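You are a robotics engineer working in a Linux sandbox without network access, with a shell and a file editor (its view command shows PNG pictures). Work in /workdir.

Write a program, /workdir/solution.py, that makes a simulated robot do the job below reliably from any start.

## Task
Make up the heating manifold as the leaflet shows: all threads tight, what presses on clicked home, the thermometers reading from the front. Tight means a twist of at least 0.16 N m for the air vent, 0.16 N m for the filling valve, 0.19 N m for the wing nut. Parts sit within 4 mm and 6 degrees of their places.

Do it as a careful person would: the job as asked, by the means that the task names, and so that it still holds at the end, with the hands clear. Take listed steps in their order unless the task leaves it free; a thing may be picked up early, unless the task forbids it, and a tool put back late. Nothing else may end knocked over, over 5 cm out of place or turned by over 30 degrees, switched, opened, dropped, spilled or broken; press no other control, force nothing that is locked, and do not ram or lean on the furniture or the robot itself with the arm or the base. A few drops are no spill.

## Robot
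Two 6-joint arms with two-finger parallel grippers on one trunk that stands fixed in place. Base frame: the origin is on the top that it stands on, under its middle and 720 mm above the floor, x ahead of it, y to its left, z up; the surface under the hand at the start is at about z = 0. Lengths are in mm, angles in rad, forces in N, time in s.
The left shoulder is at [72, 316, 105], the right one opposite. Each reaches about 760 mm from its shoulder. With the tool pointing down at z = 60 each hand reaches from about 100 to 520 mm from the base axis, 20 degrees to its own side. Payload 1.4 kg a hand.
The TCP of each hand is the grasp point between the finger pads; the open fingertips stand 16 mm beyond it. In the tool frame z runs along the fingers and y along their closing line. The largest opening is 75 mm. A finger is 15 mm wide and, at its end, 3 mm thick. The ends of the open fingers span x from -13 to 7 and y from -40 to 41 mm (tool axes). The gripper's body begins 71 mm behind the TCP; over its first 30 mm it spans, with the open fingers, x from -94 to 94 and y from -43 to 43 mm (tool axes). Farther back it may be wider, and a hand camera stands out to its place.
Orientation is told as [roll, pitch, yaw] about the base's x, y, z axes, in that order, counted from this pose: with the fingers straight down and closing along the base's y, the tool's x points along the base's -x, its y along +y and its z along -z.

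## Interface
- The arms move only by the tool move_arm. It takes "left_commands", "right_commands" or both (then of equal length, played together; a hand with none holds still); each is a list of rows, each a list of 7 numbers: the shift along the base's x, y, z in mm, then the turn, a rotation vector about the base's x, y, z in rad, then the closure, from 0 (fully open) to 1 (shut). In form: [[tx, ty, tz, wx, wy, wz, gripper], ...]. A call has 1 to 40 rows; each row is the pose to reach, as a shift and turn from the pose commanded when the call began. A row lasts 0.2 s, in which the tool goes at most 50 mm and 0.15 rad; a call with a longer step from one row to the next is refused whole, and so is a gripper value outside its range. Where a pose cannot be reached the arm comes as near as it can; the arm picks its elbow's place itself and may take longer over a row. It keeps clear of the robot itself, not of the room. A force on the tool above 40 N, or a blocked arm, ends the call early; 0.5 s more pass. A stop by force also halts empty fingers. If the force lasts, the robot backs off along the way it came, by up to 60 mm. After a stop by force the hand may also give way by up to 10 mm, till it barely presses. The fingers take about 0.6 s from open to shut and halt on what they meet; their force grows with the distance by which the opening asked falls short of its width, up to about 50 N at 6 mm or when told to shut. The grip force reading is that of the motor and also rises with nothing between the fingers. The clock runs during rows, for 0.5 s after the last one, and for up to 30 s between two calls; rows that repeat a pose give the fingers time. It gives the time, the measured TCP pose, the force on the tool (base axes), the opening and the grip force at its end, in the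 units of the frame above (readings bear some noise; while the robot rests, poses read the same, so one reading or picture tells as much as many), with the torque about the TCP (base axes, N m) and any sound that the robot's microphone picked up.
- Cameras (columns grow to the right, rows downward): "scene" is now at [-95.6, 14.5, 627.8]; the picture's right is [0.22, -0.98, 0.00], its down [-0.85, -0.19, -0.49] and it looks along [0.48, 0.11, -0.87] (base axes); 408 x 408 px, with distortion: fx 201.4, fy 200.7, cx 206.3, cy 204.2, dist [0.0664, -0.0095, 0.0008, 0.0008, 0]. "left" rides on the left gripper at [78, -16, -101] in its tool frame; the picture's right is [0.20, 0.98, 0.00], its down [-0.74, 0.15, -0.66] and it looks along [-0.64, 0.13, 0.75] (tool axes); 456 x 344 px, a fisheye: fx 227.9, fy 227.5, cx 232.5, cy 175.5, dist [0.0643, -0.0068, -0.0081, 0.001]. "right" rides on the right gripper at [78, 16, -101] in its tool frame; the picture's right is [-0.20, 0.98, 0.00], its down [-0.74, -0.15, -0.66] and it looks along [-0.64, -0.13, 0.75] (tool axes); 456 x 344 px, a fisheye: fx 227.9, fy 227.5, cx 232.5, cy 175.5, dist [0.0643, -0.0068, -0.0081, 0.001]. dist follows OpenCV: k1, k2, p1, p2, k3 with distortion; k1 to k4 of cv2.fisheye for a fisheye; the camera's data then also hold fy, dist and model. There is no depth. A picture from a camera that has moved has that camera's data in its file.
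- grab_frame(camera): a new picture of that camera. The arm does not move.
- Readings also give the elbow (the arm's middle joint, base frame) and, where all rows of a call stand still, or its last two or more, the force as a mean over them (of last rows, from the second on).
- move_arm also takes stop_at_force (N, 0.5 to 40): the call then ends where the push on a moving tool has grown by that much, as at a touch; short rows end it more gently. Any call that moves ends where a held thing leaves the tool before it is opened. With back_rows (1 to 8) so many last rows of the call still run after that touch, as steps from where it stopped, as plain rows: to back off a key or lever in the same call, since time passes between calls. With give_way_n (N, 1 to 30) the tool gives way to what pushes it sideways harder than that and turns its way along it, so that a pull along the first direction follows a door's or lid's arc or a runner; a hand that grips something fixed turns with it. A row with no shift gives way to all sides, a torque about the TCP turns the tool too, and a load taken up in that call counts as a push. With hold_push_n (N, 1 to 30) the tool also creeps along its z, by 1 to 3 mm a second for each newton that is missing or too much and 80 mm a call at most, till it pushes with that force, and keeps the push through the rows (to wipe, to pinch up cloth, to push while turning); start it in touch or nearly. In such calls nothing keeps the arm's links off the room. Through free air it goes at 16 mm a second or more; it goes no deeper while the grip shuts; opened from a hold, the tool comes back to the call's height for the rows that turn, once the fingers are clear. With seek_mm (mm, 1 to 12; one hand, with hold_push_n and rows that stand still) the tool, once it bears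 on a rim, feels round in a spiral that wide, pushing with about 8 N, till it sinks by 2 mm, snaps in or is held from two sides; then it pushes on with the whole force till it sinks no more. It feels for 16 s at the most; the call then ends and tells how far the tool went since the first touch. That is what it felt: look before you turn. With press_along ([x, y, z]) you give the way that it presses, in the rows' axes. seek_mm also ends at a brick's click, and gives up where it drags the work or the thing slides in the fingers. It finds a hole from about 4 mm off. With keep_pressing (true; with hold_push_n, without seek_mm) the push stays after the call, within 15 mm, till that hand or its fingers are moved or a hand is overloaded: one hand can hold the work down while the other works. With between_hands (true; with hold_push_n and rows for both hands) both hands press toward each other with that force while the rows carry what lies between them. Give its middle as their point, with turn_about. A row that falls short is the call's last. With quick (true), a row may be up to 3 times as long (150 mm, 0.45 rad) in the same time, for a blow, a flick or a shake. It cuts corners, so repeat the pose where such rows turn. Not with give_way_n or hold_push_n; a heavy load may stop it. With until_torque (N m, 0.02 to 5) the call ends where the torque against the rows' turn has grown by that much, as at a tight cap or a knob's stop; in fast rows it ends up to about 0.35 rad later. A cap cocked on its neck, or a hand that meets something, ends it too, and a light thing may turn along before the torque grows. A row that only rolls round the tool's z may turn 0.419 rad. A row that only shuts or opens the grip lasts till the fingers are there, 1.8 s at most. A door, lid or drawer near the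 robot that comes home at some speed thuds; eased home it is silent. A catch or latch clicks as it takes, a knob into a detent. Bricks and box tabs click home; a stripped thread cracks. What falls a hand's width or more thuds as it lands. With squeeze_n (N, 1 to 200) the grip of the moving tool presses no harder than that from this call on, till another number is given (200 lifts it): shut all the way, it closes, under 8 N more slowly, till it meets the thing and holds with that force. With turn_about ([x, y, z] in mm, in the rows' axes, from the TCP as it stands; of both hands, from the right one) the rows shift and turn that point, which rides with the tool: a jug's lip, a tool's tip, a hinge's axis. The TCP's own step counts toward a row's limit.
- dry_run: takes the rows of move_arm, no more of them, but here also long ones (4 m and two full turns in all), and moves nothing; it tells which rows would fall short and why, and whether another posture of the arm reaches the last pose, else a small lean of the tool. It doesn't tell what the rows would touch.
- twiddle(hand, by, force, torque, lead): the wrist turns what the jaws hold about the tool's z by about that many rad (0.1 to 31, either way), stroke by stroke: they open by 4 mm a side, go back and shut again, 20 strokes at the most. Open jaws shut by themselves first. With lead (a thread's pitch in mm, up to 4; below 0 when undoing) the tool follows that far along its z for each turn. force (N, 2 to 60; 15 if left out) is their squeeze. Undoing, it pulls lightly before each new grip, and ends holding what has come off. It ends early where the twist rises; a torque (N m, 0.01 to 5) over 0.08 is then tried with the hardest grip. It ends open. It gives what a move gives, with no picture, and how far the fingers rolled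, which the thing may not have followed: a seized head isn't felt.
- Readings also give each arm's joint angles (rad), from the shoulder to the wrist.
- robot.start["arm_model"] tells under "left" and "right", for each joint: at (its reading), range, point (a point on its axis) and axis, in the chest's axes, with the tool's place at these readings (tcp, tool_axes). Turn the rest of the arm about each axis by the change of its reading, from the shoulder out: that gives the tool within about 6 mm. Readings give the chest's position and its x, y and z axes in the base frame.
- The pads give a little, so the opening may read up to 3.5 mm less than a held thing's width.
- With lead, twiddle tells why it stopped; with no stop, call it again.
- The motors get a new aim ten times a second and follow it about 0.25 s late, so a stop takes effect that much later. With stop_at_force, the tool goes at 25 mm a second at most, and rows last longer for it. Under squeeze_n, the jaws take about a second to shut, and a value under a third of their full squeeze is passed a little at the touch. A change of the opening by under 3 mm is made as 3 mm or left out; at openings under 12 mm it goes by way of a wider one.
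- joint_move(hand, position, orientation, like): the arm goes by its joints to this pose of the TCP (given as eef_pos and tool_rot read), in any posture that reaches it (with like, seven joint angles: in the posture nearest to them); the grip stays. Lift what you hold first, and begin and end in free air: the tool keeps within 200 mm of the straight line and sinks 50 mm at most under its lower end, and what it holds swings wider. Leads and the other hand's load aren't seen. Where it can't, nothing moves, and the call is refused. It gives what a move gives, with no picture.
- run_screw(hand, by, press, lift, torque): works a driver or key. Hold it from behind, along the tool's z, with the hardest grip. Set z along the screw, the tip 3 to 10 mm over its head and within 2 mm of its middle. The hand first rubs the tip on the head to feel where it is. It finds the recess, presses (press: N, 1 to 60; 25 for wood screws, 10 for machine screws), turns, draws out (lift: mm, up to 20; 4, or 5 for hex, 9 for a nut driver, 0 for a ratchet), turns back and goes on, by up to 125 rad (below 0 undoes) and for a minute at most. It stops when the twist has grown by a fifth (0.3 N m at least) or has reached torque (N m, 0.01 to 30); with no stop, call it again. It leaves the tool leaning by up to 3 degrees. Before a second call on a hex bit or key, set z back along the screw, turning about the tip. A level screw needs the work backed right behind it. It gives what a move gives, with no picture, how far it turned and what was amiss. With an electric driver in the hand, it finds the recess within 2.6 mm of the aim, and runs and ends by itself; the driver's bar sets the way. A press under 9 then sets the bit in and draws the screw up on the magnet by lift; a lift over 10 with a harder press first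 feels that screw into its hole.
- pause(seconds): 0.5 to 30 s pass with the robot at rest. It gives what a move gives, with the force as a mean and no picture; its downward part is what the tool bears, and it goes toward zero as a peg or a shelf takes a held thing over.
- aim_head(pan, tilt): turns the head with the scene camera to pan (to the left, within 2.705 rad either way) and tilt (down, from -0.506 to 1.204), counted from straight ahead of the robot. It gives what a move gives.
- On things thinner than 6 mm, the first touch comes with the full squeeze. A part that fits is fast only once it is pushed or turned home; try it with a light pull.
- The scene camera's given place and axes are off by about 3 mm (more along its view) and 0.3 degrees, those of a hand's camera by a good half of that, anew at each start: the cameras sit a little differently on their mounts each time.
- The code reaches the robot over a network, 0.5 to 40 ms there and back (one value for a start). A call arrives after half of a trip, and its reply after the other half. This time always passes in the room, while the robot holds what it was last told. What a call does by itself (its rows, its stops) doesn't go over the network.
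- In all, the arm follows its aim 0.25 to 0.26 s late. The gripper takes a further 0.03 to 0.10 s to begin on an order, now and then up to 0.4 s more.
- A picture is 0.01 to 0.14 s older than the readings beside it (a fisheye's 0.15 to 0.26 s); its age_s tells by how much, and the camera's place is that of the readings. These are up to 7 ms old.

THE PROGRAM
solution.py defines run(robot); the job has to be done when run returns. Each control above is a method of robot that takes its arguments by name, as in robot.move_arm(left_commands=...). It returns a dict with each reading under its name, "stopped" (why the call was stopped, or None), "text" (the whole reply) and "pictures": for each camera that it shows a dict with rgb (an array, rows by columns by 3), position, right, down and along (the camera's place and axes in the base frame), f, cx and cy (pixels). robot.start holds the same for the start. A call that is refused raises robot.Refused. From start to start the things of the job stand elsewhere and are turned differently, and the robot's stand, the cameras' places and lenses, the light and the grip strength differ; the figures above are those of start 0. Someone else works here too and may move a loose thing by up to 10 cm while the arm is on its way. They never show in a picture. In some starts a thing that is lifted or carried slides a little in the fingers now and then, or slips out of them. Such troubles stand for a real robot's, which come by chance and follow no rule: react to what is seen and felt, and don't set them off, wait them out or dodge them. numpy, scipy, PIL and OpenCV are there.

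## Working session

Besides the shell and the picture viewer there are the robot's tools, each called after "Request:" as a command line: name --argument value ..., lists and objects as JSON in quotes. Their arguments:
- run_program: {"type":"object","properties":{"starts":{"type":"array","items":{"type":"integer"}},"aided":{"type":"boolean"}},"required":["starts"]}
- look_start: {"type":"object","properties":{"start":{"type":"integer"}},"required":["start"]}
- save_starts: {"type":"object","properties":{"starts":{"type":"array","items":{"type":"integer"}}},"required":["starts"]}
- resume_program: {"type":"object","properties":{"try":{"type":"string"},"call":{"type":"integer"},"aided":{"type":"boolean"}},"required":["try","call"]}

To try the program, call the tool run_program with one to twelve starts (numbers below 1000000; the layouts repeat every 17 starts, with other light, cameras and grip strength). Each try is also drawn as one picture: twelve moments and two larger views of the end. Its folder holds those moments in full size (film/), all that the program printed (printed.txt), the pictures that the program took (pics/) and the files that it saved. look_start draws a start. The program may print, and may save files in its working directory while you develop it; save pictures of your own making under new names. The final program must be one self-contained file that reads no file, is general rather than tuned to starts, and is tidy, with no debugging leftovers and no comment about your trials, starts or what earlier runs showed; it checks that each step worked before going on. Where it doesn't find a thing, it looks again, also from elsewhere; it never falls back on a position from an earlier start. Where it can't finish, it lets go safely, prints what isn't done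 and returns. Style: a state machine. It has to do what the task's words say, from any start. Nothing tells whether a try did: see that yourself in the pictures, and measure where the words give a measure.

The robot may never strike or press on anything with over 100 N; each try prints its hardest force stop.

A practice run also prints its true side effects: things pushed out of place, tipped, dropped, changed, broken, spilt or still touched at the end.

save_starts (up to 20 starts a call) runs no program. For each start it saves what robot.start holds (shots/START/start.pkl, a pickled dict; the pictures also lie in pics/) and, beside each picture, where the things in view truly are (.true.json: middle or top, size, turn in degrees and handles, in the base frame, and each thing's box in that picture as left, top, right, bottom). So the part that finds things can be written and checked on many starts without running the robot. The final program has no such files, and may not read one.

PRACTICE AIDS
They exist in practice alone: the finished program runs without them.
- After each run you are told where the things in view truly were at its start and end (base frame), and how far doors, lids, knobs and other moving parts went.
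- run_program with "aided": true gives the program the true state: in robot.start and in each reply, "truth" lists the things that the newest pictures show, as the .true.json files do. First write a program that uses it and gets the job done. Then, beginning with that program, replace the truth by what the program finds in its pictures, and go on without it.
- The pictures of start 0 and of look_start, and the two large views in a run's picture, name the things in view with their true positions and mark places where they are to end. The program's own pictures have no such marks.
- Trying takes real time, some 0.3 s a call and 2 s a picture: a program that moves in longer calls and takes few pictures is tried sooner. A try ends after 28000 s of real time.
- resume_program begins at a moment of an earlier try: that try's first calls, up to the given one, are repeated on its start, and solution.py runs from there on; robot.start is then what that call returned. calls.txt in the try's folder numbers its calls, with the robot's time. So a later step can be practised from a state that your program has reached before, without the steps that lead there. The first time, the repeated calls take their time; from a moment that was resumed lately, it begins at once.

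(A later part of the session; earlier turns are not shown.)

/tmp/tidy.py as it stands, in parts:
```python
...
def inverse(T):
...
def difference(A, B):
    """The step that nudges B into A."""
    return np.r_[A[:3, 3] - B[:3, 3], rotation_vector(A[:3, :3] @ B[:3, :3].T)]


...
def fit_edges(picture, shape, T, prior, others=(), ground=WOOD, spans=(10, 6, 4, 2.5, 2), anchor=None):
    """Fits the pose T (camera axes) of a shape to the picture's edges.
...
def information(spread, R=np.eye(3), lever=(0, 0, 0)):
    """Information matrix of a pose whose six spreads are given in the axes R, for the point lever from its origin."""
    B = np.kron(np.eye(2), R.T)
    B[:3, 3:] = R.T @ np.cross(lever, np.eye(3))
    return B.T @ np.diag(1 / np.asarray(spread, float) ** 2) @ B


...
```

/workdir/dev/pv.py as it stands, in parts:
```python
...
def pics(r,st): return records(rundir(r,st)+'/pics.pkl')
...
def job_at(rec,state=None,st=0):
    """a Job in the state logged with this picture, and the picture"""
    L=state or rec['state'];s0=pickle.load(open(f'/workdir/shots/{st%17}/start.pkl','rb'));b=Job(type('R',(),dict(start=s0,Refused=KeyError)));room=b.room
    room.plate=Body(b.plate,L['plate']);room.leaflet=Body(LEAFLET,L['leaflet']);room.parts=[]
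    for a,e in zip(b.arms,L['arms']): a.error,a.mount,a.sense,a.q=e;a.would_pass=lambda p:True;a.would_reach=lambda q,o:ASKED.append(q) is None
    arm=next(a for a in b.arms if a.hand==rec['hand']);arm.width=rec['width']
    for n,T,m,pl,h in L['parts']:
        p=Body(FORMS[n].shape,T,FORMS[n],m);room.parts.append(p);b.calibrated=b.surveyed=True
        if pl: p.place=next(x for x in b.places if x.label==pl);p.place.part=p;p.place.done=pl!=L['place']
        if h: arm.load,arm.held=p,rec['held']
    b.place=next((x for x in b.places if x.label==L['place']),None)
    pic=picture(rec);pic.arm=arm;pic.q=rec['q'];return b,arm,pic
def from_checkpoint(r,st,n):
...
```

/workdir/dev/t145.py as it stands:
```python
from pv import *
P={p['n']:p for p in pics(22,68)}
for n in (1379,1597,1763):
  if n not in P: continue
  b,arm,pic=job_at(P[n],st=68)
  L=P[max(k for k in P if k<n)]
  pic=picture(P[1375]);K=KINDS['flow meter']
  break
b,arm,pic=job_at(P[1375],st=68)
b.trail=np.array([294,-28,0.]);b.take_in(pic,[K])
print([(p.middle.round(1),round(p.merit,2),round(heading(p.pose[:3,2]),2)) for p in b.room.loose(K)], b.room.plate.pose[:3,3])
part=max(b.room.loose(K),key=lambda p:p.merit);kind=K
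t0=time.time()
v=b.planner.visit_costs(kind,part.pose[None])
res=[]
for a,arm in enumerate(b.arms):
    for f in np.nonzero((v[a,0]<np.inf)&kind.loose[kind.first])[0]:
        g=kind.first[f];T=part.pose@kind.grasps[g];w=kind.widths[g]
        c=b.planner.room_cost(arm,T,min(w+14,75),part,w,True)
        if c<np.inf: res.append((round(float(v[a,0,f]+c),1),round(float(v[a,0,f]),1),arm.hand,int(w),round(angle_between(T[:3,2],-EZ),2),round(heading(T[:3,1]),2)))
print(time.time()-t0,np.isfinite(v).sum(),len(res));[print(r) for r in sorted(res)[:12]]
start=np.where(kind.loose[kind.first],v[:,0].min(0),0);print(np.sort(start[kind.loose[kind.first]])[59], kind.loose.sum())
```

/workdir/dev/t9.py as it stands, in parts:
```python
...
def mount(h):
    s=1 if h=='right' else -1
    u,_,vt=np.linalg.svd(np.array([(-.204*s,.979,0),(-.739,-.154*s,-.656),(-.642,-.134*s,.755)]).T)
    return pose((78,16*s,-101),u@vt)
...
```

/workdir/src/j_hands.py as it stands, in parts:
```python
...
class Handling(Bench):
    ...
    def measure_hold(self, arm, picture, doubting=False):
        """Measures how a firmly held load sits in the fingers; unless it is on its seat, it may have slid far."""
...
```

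```bash
cd /workdir/dev; sed -i "s/pic=picture(rec);pic.arm=arm;pic.q=rec\['q'\];return b,arm,pic/pic=picture(rec);pic.arm=arm;pic.q=rec['q'];pic.opening=rec['width'];return b,arm,pic/" pv.py; python3 t145.py
```

```text
[(array([289.5, -25.9,  12.1]), np.float64(0.6), -1.52)] [393.174  47.645   0.   ]
2.7672290802001953 617 25
(6.1, 5.6, 'left', 60, 0.48, -1.52)
(6.1, 5.7, 'left', 58, 0.33, -1.52)
(6.1, 5.9, 'left', 60, 0.8, 1.62)
(6.1, 5.9, 'right', 60, 0.8, 1.62)
(6.2, 5.6, 'left', 60, 0.61, -1.52)
(6.5, 5.8, 'left', 60, 0.72, 1.62)
(6.5, 5.8, 'right', 60, 0.72, 1.62)
(6.5, 6.4, 'left', 60, 0.84, 1.62)
(6.5, 6.4, 'right', 60, 0.84, 1.62)
(6.9, 6.5, 'left', 56, 0.23, -1.5)
(7.0, 6.3, 'left', 58, 0.17, -1.52)
(7.1, 6.6, 'left', 58, 0.81, 1.73)
4.844539 804
```

```bash
cd /workdir/dev; grep -E 'PLAN actu|TROUBLE|LOST|DONE act|set down act|grip act' ../runs/022_start79/log.txt | awk '$1>2150' | cut -c1-175 | head -60; grep -c 'dry_run' ../runs/022_start79/calls.txt
```

```text
2302 1524 PLAN actuator 1 [407 -438 22.2] merit 0.922 right cost 0.08306824 final True tilt 0.135
2315 1532   grip actuator above 0.753 off [0.1 0.8 0.8|0.011 -0.003 0.024] width 38.5 of 40 loose False F 0.09
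2348 1555 DONE actuator 1
2348 1578 PLAN actuator 2 [260 -633 16.2] merit 0.868 right cost 6.6497564 final False tilt 0.66
2365 1586   grip actuator above -0.334 off [1.3 -0.5 0.6|-0.002 -0.004 -0.005] width 38.8 of 40 loose False F 0.03
2378 1594   set down actuator miss [-0.3 -1.5 0.0|-0.003 -0.003 -0.006] above 0.489 F 0 lean 0
2381 1617 PLAN actuator 2 [279 -548 21.4] merit 0.942 right cost 0.08183728 final True tilt 0.13
2395 1625   grip actuator above 0.284 off [-1.7 1.1 0.5|0.010 0.003 -0.013] width 38.5 of 40 loose False F 0.34
2428 1648 DONE actuator 2
2428 1667 PLAN actuator 3 [138 -213 20.3] merit 0.871 left cost 9.78216 final False tilt 0.706
2444 1674 TROUBLE the left arm was stopped (it fell short)
2449 1735 PLAN actuator 3 [137 -214 22.8] merit 0.871 right cost 12.052323 final False tilt 0.362
2459 1744 TROUBLE the right arm has no clear way
2459 1791 PLAN actuator 3 [137 -214 22.8] merit 0.871 right cost 12.065623 final False tilt 0.296
2467 1793 TROUBLE the right arm was stopped (stopped in row 18 (right hand): the arm was blocked (arm near the robot's body); the commanded pose is now the measured one)
2471 1846 PLAN actuator 3 [137 -214 22.8] merit 0.871 right cost 20.923893 final False tilt 0.476
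2471 1853 TROUBLE the right arm has no clear way
2471 1895 PLAN actuator 3 [137 -214 22.8] merit 0.871 left cost 21.878128 final False tilt 0.925
2483 1904 TROUBLE the left arm has no clear way
2483 1919 PLAN actuator 3 [137 -214 22.8] merit 0.871 left cost 11.062315 final False tilt 0.476
2497 1925 TROUBLE the left arm was stopped (it fell short)
2501 1978 PLAN actuator 3 [135 -214 23.6] merit 0.889 right cost 23.348427 final False tilt 0.483
2513 1987 TROUBLE the right arm has no clear way
2513 2034 PLAN actuator 3 [135 -214 23.6] merit 0.889 right cost 23.59468 final False tilt 0.284
2513 2041 TROUBLE the right arm has no clear way
2513 2080 PLAN actuator 3 [707 -433 18.8] merit 0.612 right cost 24.27458 final False tilt 0.848
2537 2090   grip actuator above 1.88 off [0.4 -0.3 2.5|-0.014 -0.017 -0.001] width 49 of 58 loose True F -0.01
2548 2098   set down actuator miss [1.3 -3.4 0.0|-0.003 -0.007 -0.006] above 0.696 F -0.42 lean 1.58
2551 2138 PLAN actuator 3 [387 -443 17.5] merit 0.612 right cost 11.170375 final False tilt 0.001
2572 2148   grip actuator above -0.652 off [-0.6 1.6 -0.7|-0.001 -0.012 -0.016] width 38.5 of 40 loose False F 0.85
2584 2156   set down actuator miss [2.6 0.6 0.0|-0.003 -0.005 0.006] above 0.159 F -0.6 lean 1.58
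2587 2189 PLAN actuator 3 [351 -503 17.7] merit 0.904 right cost 6.264661 final False tilt 0.655
2607 2199   grip actuator above 0.383 off [1.1 1.0 1.3|0.010 -0.004 -0.009] width 38.5 of 40 loose False F 0.03
2623 2208   set down actuator miss [0.7 -0.1 0.0|-0.006 -0.001 0.005] above 0.208 F 0.94 lean 0
2626 2239 PLAN actuator 3 [351 -500 21.6] merit 0.933 right cost 0.08074789 final True tilt 0.129
2642 2248   grip actuator above 0.909 off [0.5 0.9 0.8|0.002 0.012 -0.009] width 38.8 of 40 loose False F 0.24
2682 2274 DONE actuator 3
2682 2332 PLAN actuator 4 [135 -214 23.6] merit 0.889 right cost 12.051423 final False tilt 0.301
2698 2341 TROUBLE the right arm was stopped (it fell short)
2702 2405 PLAN actuator 4 [136 -213 19.9] merit 0.964 right cost 20.886915 final False tilt 0.482
2702 2412 TROUBLE the right arm has no clear way
2702 2464 PLAN actuator 4 [136 -213 19.9] merit 0.964 left cost 21.512924 final False tilt 0.835
2712 2473 TROUBLE the left arm has no clear way
2712 2529 PLAN actuator 4 [136 -213 19.9] merit 0.964 left cost 22.3162 final False tilt 0.802
2712 2536 TROUBLE the left arm has no clear way
2712 2589 PLAN actuator 4 [136 -213 19.9] merit 0.964 left cost 22.365274 final False tilt 0.595
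2712 2596 TROUBLE the left arm has no clear way
2712 2647 PLAN actuator 4 [136 -213 19.9] merit 0.964 left cost 23.1385 final False tilt 0.671
2712 2654 TROUBLE the left arm has no clear way
2712 2707 PLAN actuator 4 [136 -213 19.9] merit 0.964 right cost 23.332819 final False tilt 0.482
2712 2714 TROUBLE the right arm has no clear way
2712 2760 PLAN actuator 4 [136 -213 19.9] merit 0.964 left cost 23.696945 final False tilt 0.54
2712 2767 TROUBLE the left arm has no clear way
2712 2826 PLAN actuator 4 [136 -213 19.9] merit 0.964 right cost 23.587023 final False tilt 0.285
2712 2833 TROUBLE the right arm has no clear way
2712 2885 PLAN actuator 4 [136 -213 19.9] merit 0.964 left cost 24.007502 final False tilt 0.3
2712 2892 TROUBLE the left arm has no clear way
2712 2940 PLAN actuator 4 [136 -213 19.9] merit 0.964 right cost 24.071508 final False tilt 0.357
2712 2947 TROUBLE the right arm has no clear way
2712 2987 PLAN actuator 4 [136 -213 19.9] merit 0.964 right cost 24.020535 final False tilt 0.3
2086
```

```bash
cd /workdir/dev; grep -E 'PLAN actu|TROUBLE|LOST|DONE act|set down act|grip act' ../runs/022_start79/log.txt | awk '$2>2987' | cut -c1-150 | tail -16; awk '$2>=1668 && $2<=1793' ../runs/022_start79/log.txt | grep '!' | cut -c1-330 | awk '{k=$5$6$7$8$9$10$11$12$13$14; if(!(k in s)){s[k]=1;print}}' | head -12; cat ../src/e_kin.py | sed -n 1,45p
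```

```text
2794 3396 PLAN actuator 4 [136 -214 20.3] merit 0.863 left cost 22.191753 final False tilt 0.588
2794 3403 TROUBLE the left arm has no clear way
2794 3458 PLAN actuator 4 [136 -214 20.3] merit 0.863 left cost 22.422068 final False tilt 0.795
2794 3465 TROUBLE the left arm has no clear way
2794 3521 PLAN actuator 4 [136 -214 20.3] merit 0.863 left cost 22.667095 final False tilt 0.664
2794 3528 TROUBLE the left arm has no clear way
2794 3595 PLAN actuator 4 [136 -214 20.3] merit 0.863 left cost 21.169624 final False tilt 0.226
2827 3603   grip actuator above 0.701 off [-1.1 0.8 0.8|0.000 -0.001 -0.001] width 39.5 of 46 loose True F 0.08
2837 3612   set down actuator miss [1.6 -1.1 0.0|-0.004 -0.003 0.003] above 4.45 F 3.88 lean 1.58
2841 3634 PLAN actuator 4 [174 -148 23.1] merit 0.929 left cost 8.320248 final False tilt 0.8
2854 3643   grip actuator above 0.25 off [-0.7 -1.0 1.1|0.014 -0.004 -0.007] width 38.1 of 40 loose False F -0.06
2869 3652   set down actuator miss [-2.0 -1.8 0.0|0.001 0.005 -0.007] above 6.76 F 2.21 lean 0.131
2872 3659 PLAN actuator 4 [230 -147 28] merit 0.936 right cost 0.13247743 final True tilt 0.132
2895 3671   grip actuator above -0.281 off [-0.2 0.0 -0.2|-0.013 -0.028 -0.006] width 38.8 of 40 loose False F -0.04
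2933 3697 DONE actuator 4
3038 3767 TROUBLE the blue thermometer does not snap home
2444 1674     ! move_arm left hand out of reach, approached as far as the arm can: row 5 (row 5: the arm would meet the robot's body; short by 5.0 mm and 0.0 rad)
2459 1738     ! dry_run right hand would fall short: row 12 (row 12: the arm would meet the robot's body; short by 31.0 mm and 0.0 rad; another posture of the arm reaches the last pose)
2459 1739     ! dry_run right hand would fall short: row 13 (row 13: the arm would meet the robot's body; short by 31.0 mm and 0.0 rad; another posture of the arm reaches the last pose)
2459 1743     ! dry_run right hand would fall short: row 14 (row 14: the arm would meet the robot's body; short by 32.0 mm and 0.0 rad; another posture of the arm reaches the last pose)
2467 1793     ! move_arm stopped in row 18 (right hand): the arm was blocked (arm near the robot's body); the commanded pose is now the measured one


# ----------------------------------------------------------------------------------------- kinematics

LOWEST = np.array([-2.583, -1.535, 0.30, -1.535, 0.035, -2.059])
HIGHEST = np.array([3.019, 2.059, 3.054, 1.535, 3.106, 2.059])
UPPER_ARM, FOREARM, CRANK = 264.0, math.hypot(245, 60), math.atan2(60, 245)
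WRIST, WRIST_MOTOR, TOOL, TOOL_OFFSET, CHEST = 74.0, 80.0, 166.2, 44.0, 105.1


def arm_base(hand):
    return np.array([60.0, -300.0 * SIDE[hand], CHEST])


def forward(hand, q, links=False):
    """Tool poses for joint angles (..., 6); with links, also shoulder, elbow, the wrist's two centres and its motor."""
    side, q = SIDE[hand], np.moveaxis(np.asarray(q, float), -1, 0)[..., None]
    radial = np.cos(q[0]) * EX + np.sin(side * q[0]) * EY
    across = np.cos(q[0]) * EY - np.sin(side * q[0]) * EX

    def leaning(angle):
        return np.sin(angle) * radial + np.cos(angle) * EZ

    pitch, swing, roll = q[1] + q[2] + q[3], side * (pi / 2 - q[4]), side * q[5]
    shoulder = arm_base(hand) + 20 * radial
    elbow = shoulder + UPPER_ARM * leaning(q[1])
    knuckle = elbow + FOREARM * leaning(q[1] + q[2] - CRANK)
    wrist = knuckle + WRIST * leaning(pitch)
    z, x = np.cos(swing) * leaning(pitch) + np.sin(swing) * across, leaning(pitch + pi / 2)
    motor, x = wrist - WRIST_MOTOR * x, np.cos(roll) * x + np.sin(roll) * np.cross(z, x)
    T = np.zeros(z.shape[:-1] + (4, 4))
    T[..., :3, :] = np.stack([x, np.cross(z, x), z, wrist + TOOL * z + TOOL_OFFSET * x], -1)
    T[..., 3, 3] = 1
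    return (T, np.stack([shoulder, elbow, knuckle, wrist, motor], -2)) if links else T


def backward(hand, T):
    """Joint angles for tool poses (..., 4, 4); a pose out of reach gives an elbow angle beyond its range."""
    side, x, z = SIDE[hand], T[..., :3, 0], T[..., :3, 2]
    w = T[..., :3, 3] - TOOL * z - TOOL_OFFSET * x - arm_base(hand)
    turn = np.arctan2(w[..., 1], w[..., 0])
    c, s = np.cos(turn), np.sin(turn)
    swing = np.arcsin(np.clip(c * z[..., 1] - s * z[..., 0], -1, 1))
    pitch = np.arctan2(c * z[..., 0] + s * z[..., 1], z[..., 2]) % (2 * pi)
    u, v = np.hypot(w[..., 0], w[..., 1]) - 20 - WRIST * np.sin(pitch), w[..., 2] - WRIST * np.cos(pitch)
```

```bash
cd /workdir; cat dev/ed.py; cat src/k_join.py
```

```text
def sub(f,a,b,n=1):
    f=f if '/' in f else next(p for p in __import__('glob').glob('/workdir/src/*.py') if p.split('/')[-1].startswith(f))
    s=open(f).read(); assert s.count(a)>=1,(f,a); assert n!=1 or s.count(a)==1,('twice',f,a); open(f,'w').write(s.replace(a,b))
def between(f,a,b,new):
    """replace from the start of a up to (not including) b"""
    f=f if '/' in f else next(p for p in __import__('glob').glob('/workdir/src/*.py') if p.split('/')[-1].startswith(f))
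    s=open(f).read(); i=s.index(a); j=s.index(b,i+1) if b else len(s); open(f,'w').write(s[:i]+new+s[j:])


# -------------------------------------------------------------------------------------- joining parts

STROKE = np.array([spin(EZ, -0.1 * k) for k in range(45)])
STRAINED, TIGHT = 0.36, 0.6
SPOTS = np.array(list(itertools.product(np.arange(-4, 4.1, 0.4), repeat=2)))


def upright(T):
    return shift(*T[:3, 3]) @ spin(EZ, heading(T[:3, 0]))


class Joining(Handling):
    """Fitting parts to the manifold."""

    def __init__(self, robot):
        super().__init__(robot)
        self.built = None, None

    def manifold(self):
        """The shape of the plate with all that sits on it."""
        plate, mounted = self.room.plate, self.room.mounted()
        key = [part.pose.tobytes() for part in mounted]
        if key != self.built[0]:
            self.built = key, Shape([solid for body in [plate] + mounted
                                     for solid in moved(body.shape.solids, inverse(plate.pose) @ body.pose)], 4)
        return self.built[1]

    def shift_manifold(self, T):
        """Takes note that the plate lies at T."""
        step = shift(z=-T[2, 3]) @ upright(T) @ inverse(self.room.plate.pose)
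        log('   SHIFT', difference(step @ self.room.plate.pose, self.room.plate.pose))
        for body in [self.room.plate] + self.room.mounted():
            body.pose = step @ body.pose

    def find_manifold(self):
        """Looks with the head's camera whether the plate has been moved."""
        for arm in self.arms:
            self.park(arm)
        covered = any(part.kind.name == 'blue bar' for part in self.room.mounted())
        key = (-BAR_X, 140, BAR_Z + BLOCK_TOP) if covered else (-BAR_X, 60, PLATE_TOP)
        found = self.find_fixture(self.head_sweep(0.0, []), self.manifold(), key, BLUE, [15, 15, 2, 0.005, 0.005, 0.1],
                                  (5, 3, 2, 1.5), 0.55)
        if found is not None and length(difference(found.pose, self.room.plate.pose) / np.repeat([8, 0.04], 3)) > 1:
            self.shift_manifold(found.pose)

    def sight_place(self, picture, place):
        """Where the picture shows this place, in the frame of the arm's readings; None if it can't be made out."""
        room, arm = self.room, picture.arm
        hand = picture.hand + ([] if arm.load is None else [(arm.load.shape, inverse(arm.mount) @ arm.held)])
        others = hand + in_camera(picture, [body for body in room.bodies(room.plate) if body.place is None])
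        T = inverse(picture.pose) @ room.plate.pose
        starts = [T] + [T @ shift(*step) for step in np.vstack([np.eye(3), -np.eye(3)]) * 7]
        prior = information([5] * 3 + [0.015] * 3, lever=-T[:3, 3])
        fit = fit_widely(picture, self.manifold(), starts, prior, others, WIDE_SPANS, T, 0.7)
        off = difference(picture.pose @ fit.pose, room.plate.pose)
        log('   manifold sup', fit.support, 'n', fit.count, 'off', off)
        if fit.support < 0.45 or fit.count < 60:
            return None
        if fit.support > 0.6 and fit.count > 150 and (length(off[:2]) > 6 or abs(off[5]) > 0.025):
            self.shift_manifold(picture.pose @ fit.pose)
        if place.base is None:
            return picture.pose @ fit.pose @ place.local
        bar = place.base.part
        T = fit.pose @ inverse(room.plate.pose) @ bar.pose
        around = hand + [(body.shape, T @ inverse(bar.pose) @ body.pose) for body in room.bodies(bar)]
        prior = information([1.5, 1.5, 0.4, 0.002, 0.01, 0.006], T[:3, :3])
        fit = fit_edges(picture, bar.shape, T, prior, around, spans=(4, 2.5, 2))
        log('   base sup', fit.support, 'n', fit.count, 'off', difference(inverse(T) @ fit.pose, np.eye(4)))
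        return picture.pose @ (fit.pose if fit.support > 0.5 else T) @ place.local

    def sight_seat(self, arm, place, doubting=False):
        """Takes a picture and measures the load and its seat in it."""
        picture = arm.look()
        self.measure_hold(arm, picture, doubting)
        seen = self.sight_place(picture, place)
        if seen is None and place.seen is None:
            raise Unseen('the manifold cannot be made out')
        place.seen = place.seen if seen is None else seen @ place.turn
        place.sight = unit((place.seen - picture.pose)[:3, 3] * (1, 1, 0))
        log('   SEEN', difference(arm.tool() @ arm.held, place.seen), 'h', self.above(arm, place), 'view', heading(place.sight))

    @staticmethod
    def offset(arm, place):
        return (arm.tool() @ arm.held - place.seen)[:3, 3]

    def above(self, arm, place):
        """How far the load is above its seat, if it is right over it; what is seen too far off is also seen too low."""
        return self.offset(arm, place) @ (EZ + 0.75 * place.sight)

    def lodged(self, arm, place):
        """Whether the load was last seen to have entered its seat, rather than resting on the rim."""
        kind, offset = place.kind, self.offset(arm, place)
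        return (length(offset[:2]) < (5.5 if kind.weight > 1 else 9) and self.above(arm, place) < kind.lodged
                and offset[2] < kind.lodged + 2.7)

    def put_on(self, arm, place):
        """Brings the load over its seat and lowers it on; where it lands on the rim, it is rubbed in or aimed anew.

        Spots are counted along and across the line of sight. hope tells for each how likely the way in is there, and
        drift how far from its aim the load lands. The rim's height tells how far the camera misjudges its distance.
        """
        kind, place.seen, place.turned = place.kind, None, 0.0
        place.turn = kind.turns[self.carry(arm, place.pose(self.room.plate) @ kind.turns, True, kind.entry + 22)]
        slack = np.array([0.5, 0.5, 2, 0.025, 0.025, 0.5 if len(kind.turns) > 2 else 0.012 if kind.dial else 0.008])
        hope, drift = (1 + (SPOTS ** 2).sum(1) / 6) ** -3, np.array([-kind.beyond, 0.0])

        def axes():
            return np.array([place.sight, np.cross(EZ, place.sight)])

        def over_rim():
            aside = (SPOTS[np.argmax(hope)] - drift) @ axes()
            return shift(*aside[:2], kind.entry - 1) @ place.seen @ inverse(arm.held)

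        def enters():
            foot = arm.held[:3, 3]
            if kind.entry < 10.5 or arm.lower(place.seen[2, 3] + kind.entry - 9, foot) < 4:
                arm.lower(place.seen[2, 3] - 2, foot)
            log('  lowered', difference(arm.tool() @ arm.held, place.seen), 'F', arm.push)
            self.sight_seat(arm, place)
            return self.lodged(arm, place) or kind.joint == 'press' and arm.snapped()

        self.sight_seat(arm, place)
        arm.approach(over_rim(), arm.held[:3, 3], slack, 9)
        for attempt in range(16 if kind.joint == 'screw' else 6):
            for look in range(3):
                self.sight_seat(arm, place, attempt % 3 == 2 and look == 0)
                start = arm.correction(over_rim(), arm.held[:3, 3], slack)[1]
                miss = arm.steer(over_rim(), arm.held[:3, 3], slack)
                log('  steered', miss, 'from', start, 'spot', SPOTS[np.argmax(hope)], 'drift', drift)
                if length(miss[:2]) < 1.2 and length(start[:2]) < 4:
                    break
            arm.heard = ''
            if enters():
                return
            offset = self.offset(arm, place)
            rim = offset[2] - kind.entry
            landing = axes() @ offset + (0.75 * rim * (abs(rim) < 4 and len(kind.rests) > 1), 0)
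            drift = np.clip(drift + np.clip(landing - SPOTS[np.argmax(hope)], -2.5, 2.5) * max(0.35, 0.7 - 0.15 * attempt), -4, 4)
            hope = hope * (1 - 0.6 * np.exp(-((SPOTS - landing) ** 2).sum(1) / 1.1))
            if length(landing) < 5 and kind.joint != 'screw':
                turn = 0.015 * (len(kind.turns) < 3 and not kind.dial)
                arm.scrub(arm.held[:3, 3], 2.0 + 0.3 * attempt, turn, heading(-landing @ axes()))
                if enters():
                    return
            arm.rise(max(kind.entry + 9 - self.offset(arm, place)[2], 6))
            arm.anchor()
        raise Trouble(f'the {kind.name} does not go onto its place')

    def straighten(self, arm, place):
        """Lifts a bar or a clamp a little and lays it down again, if it lies so far along that it may ride on a lip."""
        ends, outward = np.outer((-0.5, 0.5), place.kind.size * EX), np.sign(place.local[1, 3])
        for _ in range(3):
            aside = (apply(arm.tool() @ arm.held, ends) - apply(place.seen, ends)) @ self.room.plate.pose[:3, 1]
            log('   aside', aside)
            if (aside * outward if outward else np.abs(aside)).max() < 2:
                break
            arm.rise(8)
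            self.sight_seat(arm, place)
            arm.steer(place.seen @ inverse(arm.held), arm.held[:3, 3], np.array([2, 0.5, 2, 0.025, 0.04, 0.008]))
            arm.lower(place.seen[2, 3] - 2, arm.held[:3, 3])
            self.sight_seat(arm, place)

    def press_home(self, arm, place):
        """Presses the load till it snaps. If it does not, it is to be put on anew, and then pressed a little harder."""
        if not arm.snapped():
            arm.bear_down(arm.held[:3, 3], min(27 + place.tries, 35))
            self.sight_seat(arm, place)
        if not arm.snapped():
            place.part.place = place.part = None
            place.tries += 1
            raise Trouble(f'the {place.kind.name} does not snap home')

    def strokes(self, arm, T, grips):
        """For a part at T and each grasp: the postures of a clockwise stroke, and how many of them can be reached."""
        q = arm.joints((T @ STROKE)[None] @ grips[:, None])
        smooth = np.abs(np.diff(q, axis=1, prepend=q[:, :1])).max(2) < 0.4
        return q, np.cumprod((leeway(q) > 0.06) & (q[..., 2] > 0.5) & smooth, 1).sum(1)

    def clear_part(self, arm, part, q, opening):
        """How many of these postures, from the first on, leave the hand clear of all but the part."""
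        return int(np.cumprod(self.room.clearance(arm, q, opening, part) > 1.5).sum())

    def stroke(self, arm, T, push, pace):
        """Turns the load, which stands at T, clockwise as far as the wrist goes, pace at a time, or till it is tight.

        Gives the angle, and whether it has come tight.
        """
        grip = inverse(T) @ arm.tool()
        (q,), (count,) = self.strokes(arm, T, grip[None])
        limit, point = 0.1 * (self.clear_part(arm, arm.load, q[:count], arm.width) - 1), apply(inverse(grip), 10 * EZ)
        angle, strained = 0.0, 0
        rec = []  # dev
        while angle < limit and strained < 4 and not (strained > 1 and arm.twist > TIGHT):
            end = min(limit, angle + (0.04 if strained else pace))
            tools = np.array([T @ spin(EZ, -a) @ grip for a in np.linspace(angle, end, math.ceil((end - angle) / 0.11) + 1)])
            q = arm.joints(tools)
            ways = np.tanh(np.diff(q, axis=0) / (0.04 * (end - angle) / (len(q) - 1)))
            arm.send([arm.aim_for(p, way) + arm.lead(p, -push * EZ, point) for p, way in zip(q[1:], ways)], rest=1)
            angle, lag = end, difference(arm.tool(), tools[-1])[5]
            strained = strained + 1 if arm.twist > STRAINED or lag > 0.06 else 0
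            rec.append('%d/%d' % (lag * 1000, arm.twist * 100))  # dev
        log('   stroke', angle, 'of', limit, 'lag/M', ' '.join(rec), 'w', arm.width, arm.heard)
        tight = strained > 3 or strained > 1 and arm.twist > TIGHT
        arm.send([arm.aim_for(arm.q, 0)], rest=2)
        return angle, tight

    def turning_grasps(self, arm, part, T):
        """The grasps in which the arm can turn a part that stands at T, each with a merit, the best first."""
        kind, found = part.kind, []
        usable = np.nonzero(~kind.loose & (kind.grasps[:, 2, 2] < -0.85))[0]
        q, count = self.strokes(arm, T, kind.grasps[usable])
        flaw = (30 * (1 + kind.grasps[usable, 2, 2]) + 14 * (kind.widths[usable] < kind.widths[0])
                + 8 * np.ptp(q[:, :25, :3], axis=1).sum(1))
        for k in np.argsort(flaw - np.minimum(count, 38) + 100 * (count < 5))[:16]:
            clear = self.clear_part(arm, part, q[k, :count[k]], kind.widths[usable[k]])
            if clear > 4:
                found.append((min(clear, 38) - flaw[k], usable[k]))
        return sorted(found, reverse=True)

    def turning_move(self, part):
        """The best way for either arm to take hold of a part that stands on its thread, or None."""
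        kind, moves = part.kind, []
        for arm in self.arms:
            for merit, number in self.turning_grasps(arm, part, part.pose):
                tool, width = part.pose @ kind.grasps[number], kind.widths[number]
                cost, _, opening = self.planner.best_tool(arm, [tool], [0], part, width, [22, 14], True)
                if cost < np.inf:
                    cost += failure_cost(part, arm, tool[None])[0] - merit / 4
                    moves.append(Move(arm, part, number, opening, None, cost))
        return min(moves, key=lambda move: move.cost, default=None)

    def way_back(self, arm, T, opening):
        """A good grasp of the load, which stands at T, and the path on which the open hand turns back to it.

        Gives None if there is none, or if the other arm would do far better.
        """
        part, old = arm.load, inverse(T) @ arm.tool()
        part.pose, grasps = T, self.turning_grasps(arm, part, T)
        move = self.turning_move(part) if grasps and grasps[0][0] < 14 and part.place.threaded else None
        if move is not None and move.arm is not arm and -4 * move.cost > grasps[0][0] + 12:
            return None
        for (merit, number), full in itertools.product(grasps, (0, 2 * pi)):
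            grip = part.kind.grasps[number]
            back = (heading(grip[:3, 1]) - heading(old[:3, 1])) % (2 * pi) - full
            rest = difference(spin(EZ, -back) @ grip, old)
            path = arm.near_joints(np.array([shift(z=min(8, 60 * t)) @ T @ spin(EZ, t * back) @ nudged(old, t * rest)
                                             for t in np.linspace(0, 1, 14)[1:]]))
            steady = leeway(path).min() > 0 and np.abs(np.diff(np.r_[[arm.q], path], axis=0)).max() < 0.6
            if (merit > grasps[0][0] - 10 and steady and abs(path[-1] - arm.joints(T @ grip)).max() < 0.15
                    and self.clear_part(arm, part, np.r_[path, [arm.joints(T @ grip)]], opening) > len(path)):
                return number, path
        return None

    def wind_back(self, arm, T):
        """Lets go of the load, which stands at T, turns the hand back and takes hold again; says whether it could."""
        part, kind = arm.load, arm.load.kind
        opening = min(kind.size[:2].max() + 24, OPEN)
        way = self.way_back(arm, T, opening)
        if way is None:
            log('   NO WAY BACK', kind.name)
            return False
        number, path = way
        arm.load, tool = None, T @ kind.grasps[number]
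        arm.grip(opening)
        arm.follow(path)
        arm.anchor()
        arm.steer(tool, PAD, GRASP_SLACK, 4)
        arm.lower(apply(tool, PAD)[2], PAD)
        arm.grip(0)
        log('   regrip tilt %.2f' % math.acos(-tool[2, 2]), difference(arm.tool(), tool), 'w', arm.width)
        if abs(arm.width - kind.widths[number] + 1) > 5:
            raise Trouble(f'the fingers did not close on the {kind.name} as they should')
        arm.load, arm.held = part, inverse(arm.tool()) @ T
        return True

    def screw_home(self, arm, place):
        """Turns the load, stroke by stroke, till it is tight or has to be taken anew; says whether it is tight."""
        def standing():
            T = upright(arm.tool() @ arm.held)
            return shift(*(place.seen - T)[:2, 3]) @ T

        first, tight = place.turned, False
        for _ in range(30):
            pace = 0.7 if self.above(arm, place) > 4 and place.threaded else 0.3 if place.kind.round else 0.2
            was_tight, (angle, tight) = tight, self.stroke(arm, standing(), 6 if place.turned < 6 else 2, pace)
            self.sight_seat(arm, place)
            if not (place.threaded or self.lodged(arm, place)):
                place.part.place = place.part = None
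                raise Trouble(f'the {place.kind.name} sits on the rim')
            place.turned += angle
            log('   turned', place.turned, 'above', self.above(arm, place), 'tight', tight)
            if tight and self.above(arm, place) < 3 + 2 * (was_tight and place.turned > 12):
                return True
            if place.turned > 70 or not self.wind_back(arm, standing()):
                break
        place.tries -= 0.9 * (first + 0.8 < place.turned < 50)
        return False

    def measure_seated(self, part, picture):
        """How a part that was left on the manifold lies, relative to its place; None if it isn't made out there."""
        room, place = self.room, part.place
        seen = self.sight_place(picture, place)
        seen = inverse(picture.pose) @ (place.seen if seen is None else seen @ place.turn)
        to_camera = seen @ inverse(place.pose(room.plate) @ place.turn)
        others = picture.hand + [(body.shape, to_camera @ body.pose) for body in room.bodies(part)]
        starts = [to_camera @ shift(z=z) @ part.pose for z in (0, 4, place.kind.entry)]
        fit = max((fit_widely(picture, part.shape, [T @ turn for T in starts], information([3, 3, 3, 0.05, 0.05, 0.05]), others,
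                              (8, 5, 3, 2, 2), favour=1.6) for turn in part.kind.mix_ups), key=lambda fit: fit.count)
        T = inverse(picture.pose @ seen) @ dial_upright(part, picture, picture.pose @ fit.pose)
        log('   seated', part.kind.name, 'sup', fit.support, 'n', fit.count, 'off', difference(place.turn @ T, place.turn))
        expected = length((fit.pose - starts[0])[:3, 3]) < 7
        return T if fit.support > (0.4 if expected else 0.6) and fit.count > 10 else None
```

```bash
cd /workdir/dev; cat > t146.py <<'EOF'
from pv import *
import builtins
for r,st,n in ((19,35,368),(20,52,336),(22,69,344),(22,77,466),(22,77,497),(20,56,322),(22,72,223),(22,73,221),(22,82,584),(20,63,404),(20,65,385),(20,56,471)):
    P=[p for p in pics(r,st) if p['n']>n and p['load']][:2]
    for rec in P:
        b,arm,pic=job_at(rec,st=st);arm.firm=True;h=arm.held.copy()
        kind=arm.load.kind
        b.measure_hold(arm,pic)
        T=inverse(arm.mount)@arm.held
        f=fit_edges(pic,kind.shape,T,information([6]*3+[0.2]*3),pic.hand,spans=(14,9,6,4,2.5,2))
        print(r,st,rec['n'],kind.name,'w',rec['width'],'moved',difference(arm.held,h).round(2),'free',round(f.support,2),difference(arm.mount@f.pose,arm.held).round(2))
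EOF
python3 t146.py 2>&1 | grep -v '^ *hold' | tail -30
```

```text
19 35 370 blue bar w 35.7 moved [0. 0. 0. 0. 0. 0.] free 0.8 [ 0.15  6.98  5.54 -0.27 -0.    0.01]
19 35 374 blue bar w 35.7 moved [0. 0. 0. 0. 0. 0.] free 0.81 [ 0.23  6.88  5.48 -0.26 -0.    0.  ]
20 52 338 blue bar w 36.0 moved [-1.52 -0.82  4.02  0.03 -0.06  0.  ] free 0.76 [ 0.02 -0.3  -0.06  0.01  0.   -0.  ]
20 52 342 blue bar w 35.9 moved [-1.49 -0.7   4.16  0.03 -0.06  0.  ] free 0.78 [-0.08 -0.24  0.06  0.01 -0.   -0.  ]
22 69 346 blue bar w 35.8 moved [-0.91 -0.36  4.17  0.02 -0.06  0.  ] free 0.7 [-0.05 -0.18  0.02  0.01  0.   -0.  ]
22 69 350 blue bar w 35.8 moved [-0.76 -0.4   4.06  0.02 -0.06  0.  ] free 0.68 [-0.19 -0.31  0.14  0.01 -0.   -0.  ]
22 77 468 red bar w 36.2 moved [-9.45 -0.8   5.04  0.03 -0.42 -0.01] free 0.83 [-0.99 -0.09  1.04  0.02 -0.02  0.01]
22 77 473 red bar w 35.7 moved [-1.12 -0.04  4.28 -0.   -0.14 -0.  ] free 0.83 [-0.06  0.29  0.21 -0.01 -0.    0.  ]
22 77 499 red bar w 36.0 moved [-7.42  0.42  2.78 -0.02 -0.27 -0.  ] free 0.81 [ 0.03  0.28 -0.02 -0.01  0.   -0.  ]
22 77 505 red bar w 35.7 moved [-1.89 -0.01  1.44 -0.01 -0.06  0.  ] free 0.8 [-0.09  0.17  0.08 -0.   -0.    0.  ]
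20 56 324 control unit w 45.2 moved [ 1.54  0.05  1.4   0.01 -0.   -0.02] free 0.83 [-0.4  -3.34  2.31  0.14  0.01  0.03]
20 56 328 control unit w 45.2 moved [ 1.67 -0.68  2.57  0.    0.02 -0.  ] free 0.92 [-0.52 -2.63  0.79  0.14 -0.02  0.01]
22 72 225 control unit w 45.9 moved [ 0.75  0.   -1.76  0.01  0.01 -0.02] free 0.97 [-0.33 -2.78  0.77  0.14 -0.01  0.02]
22 72 229 control unit w 45.9 moved [ 0.68  0.37 -2.03  0.01 -0.   -0.02] free 0.94 [-0.18 -3.17  0.93  0.14  0.    0.03]
22 73 223 control unit w 43.5 moved [-1.15 -0.1   1.33  0.02 -0.02  0.01] free 0.77 [-0.02 -0.34 -0.2   0.01 -0.   -0.  ]
22 82 586 clamp w 19.2 moved [1.95 0.61 0.3  0.01 0.02 0.01] free 0.65 [ 0.83  0.27 -0.98  0.   -0.   -0.01]
22 82 590 clamp w 19.2 moved [ 1.86 -0.02  1.29 -0.    0.01  0.  ] free 0.88 [ 0.37  0.74 -1.03 -0.03  0.    0.04]
20 63 406 clamp w 19.2 moved [0.21 0.16 0.01 0.01 0.01 0.  ] free 0.83 [ 0.32 -0.6   0.12  0.02 -0.   -0.02]
20 63 432 clamp w 19.2 moved [1.48 0.14 0.21 0.01 0.   0.01] free 0.98 [ 0.   -0.44  0.1   0.03  0.   -0.  ]
20 65 387 clamp w 19.2 moved [ 0.67  0.58 -0.38  0.01  0.02  0.01] free 0.8 [ 0.22  0.27 -0.38 -0.    0.    0.  ]
20 65 391 clamp w 19.2 moved [ 0.66  0.5  -0.46  0.01  0.02  0.01] free 0.85 [ 0.36  0.38 -0.67 -0.01  0.    0.02]
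20 56 473 clamp w 19.1 moved [-0.89 -0.1   9.03  0.   -0.03  0.01] free 0.58 [-0.32 -0.02  0.51 -0.01 -0.    0.  ]
20 56 477 clamp w 19.1 moved [-0.45  0.12  8.08  0.   -0.03  0.01] free 0.82 [ 0.37  0.33 -0.6  -0.01  0.    0.01]
```

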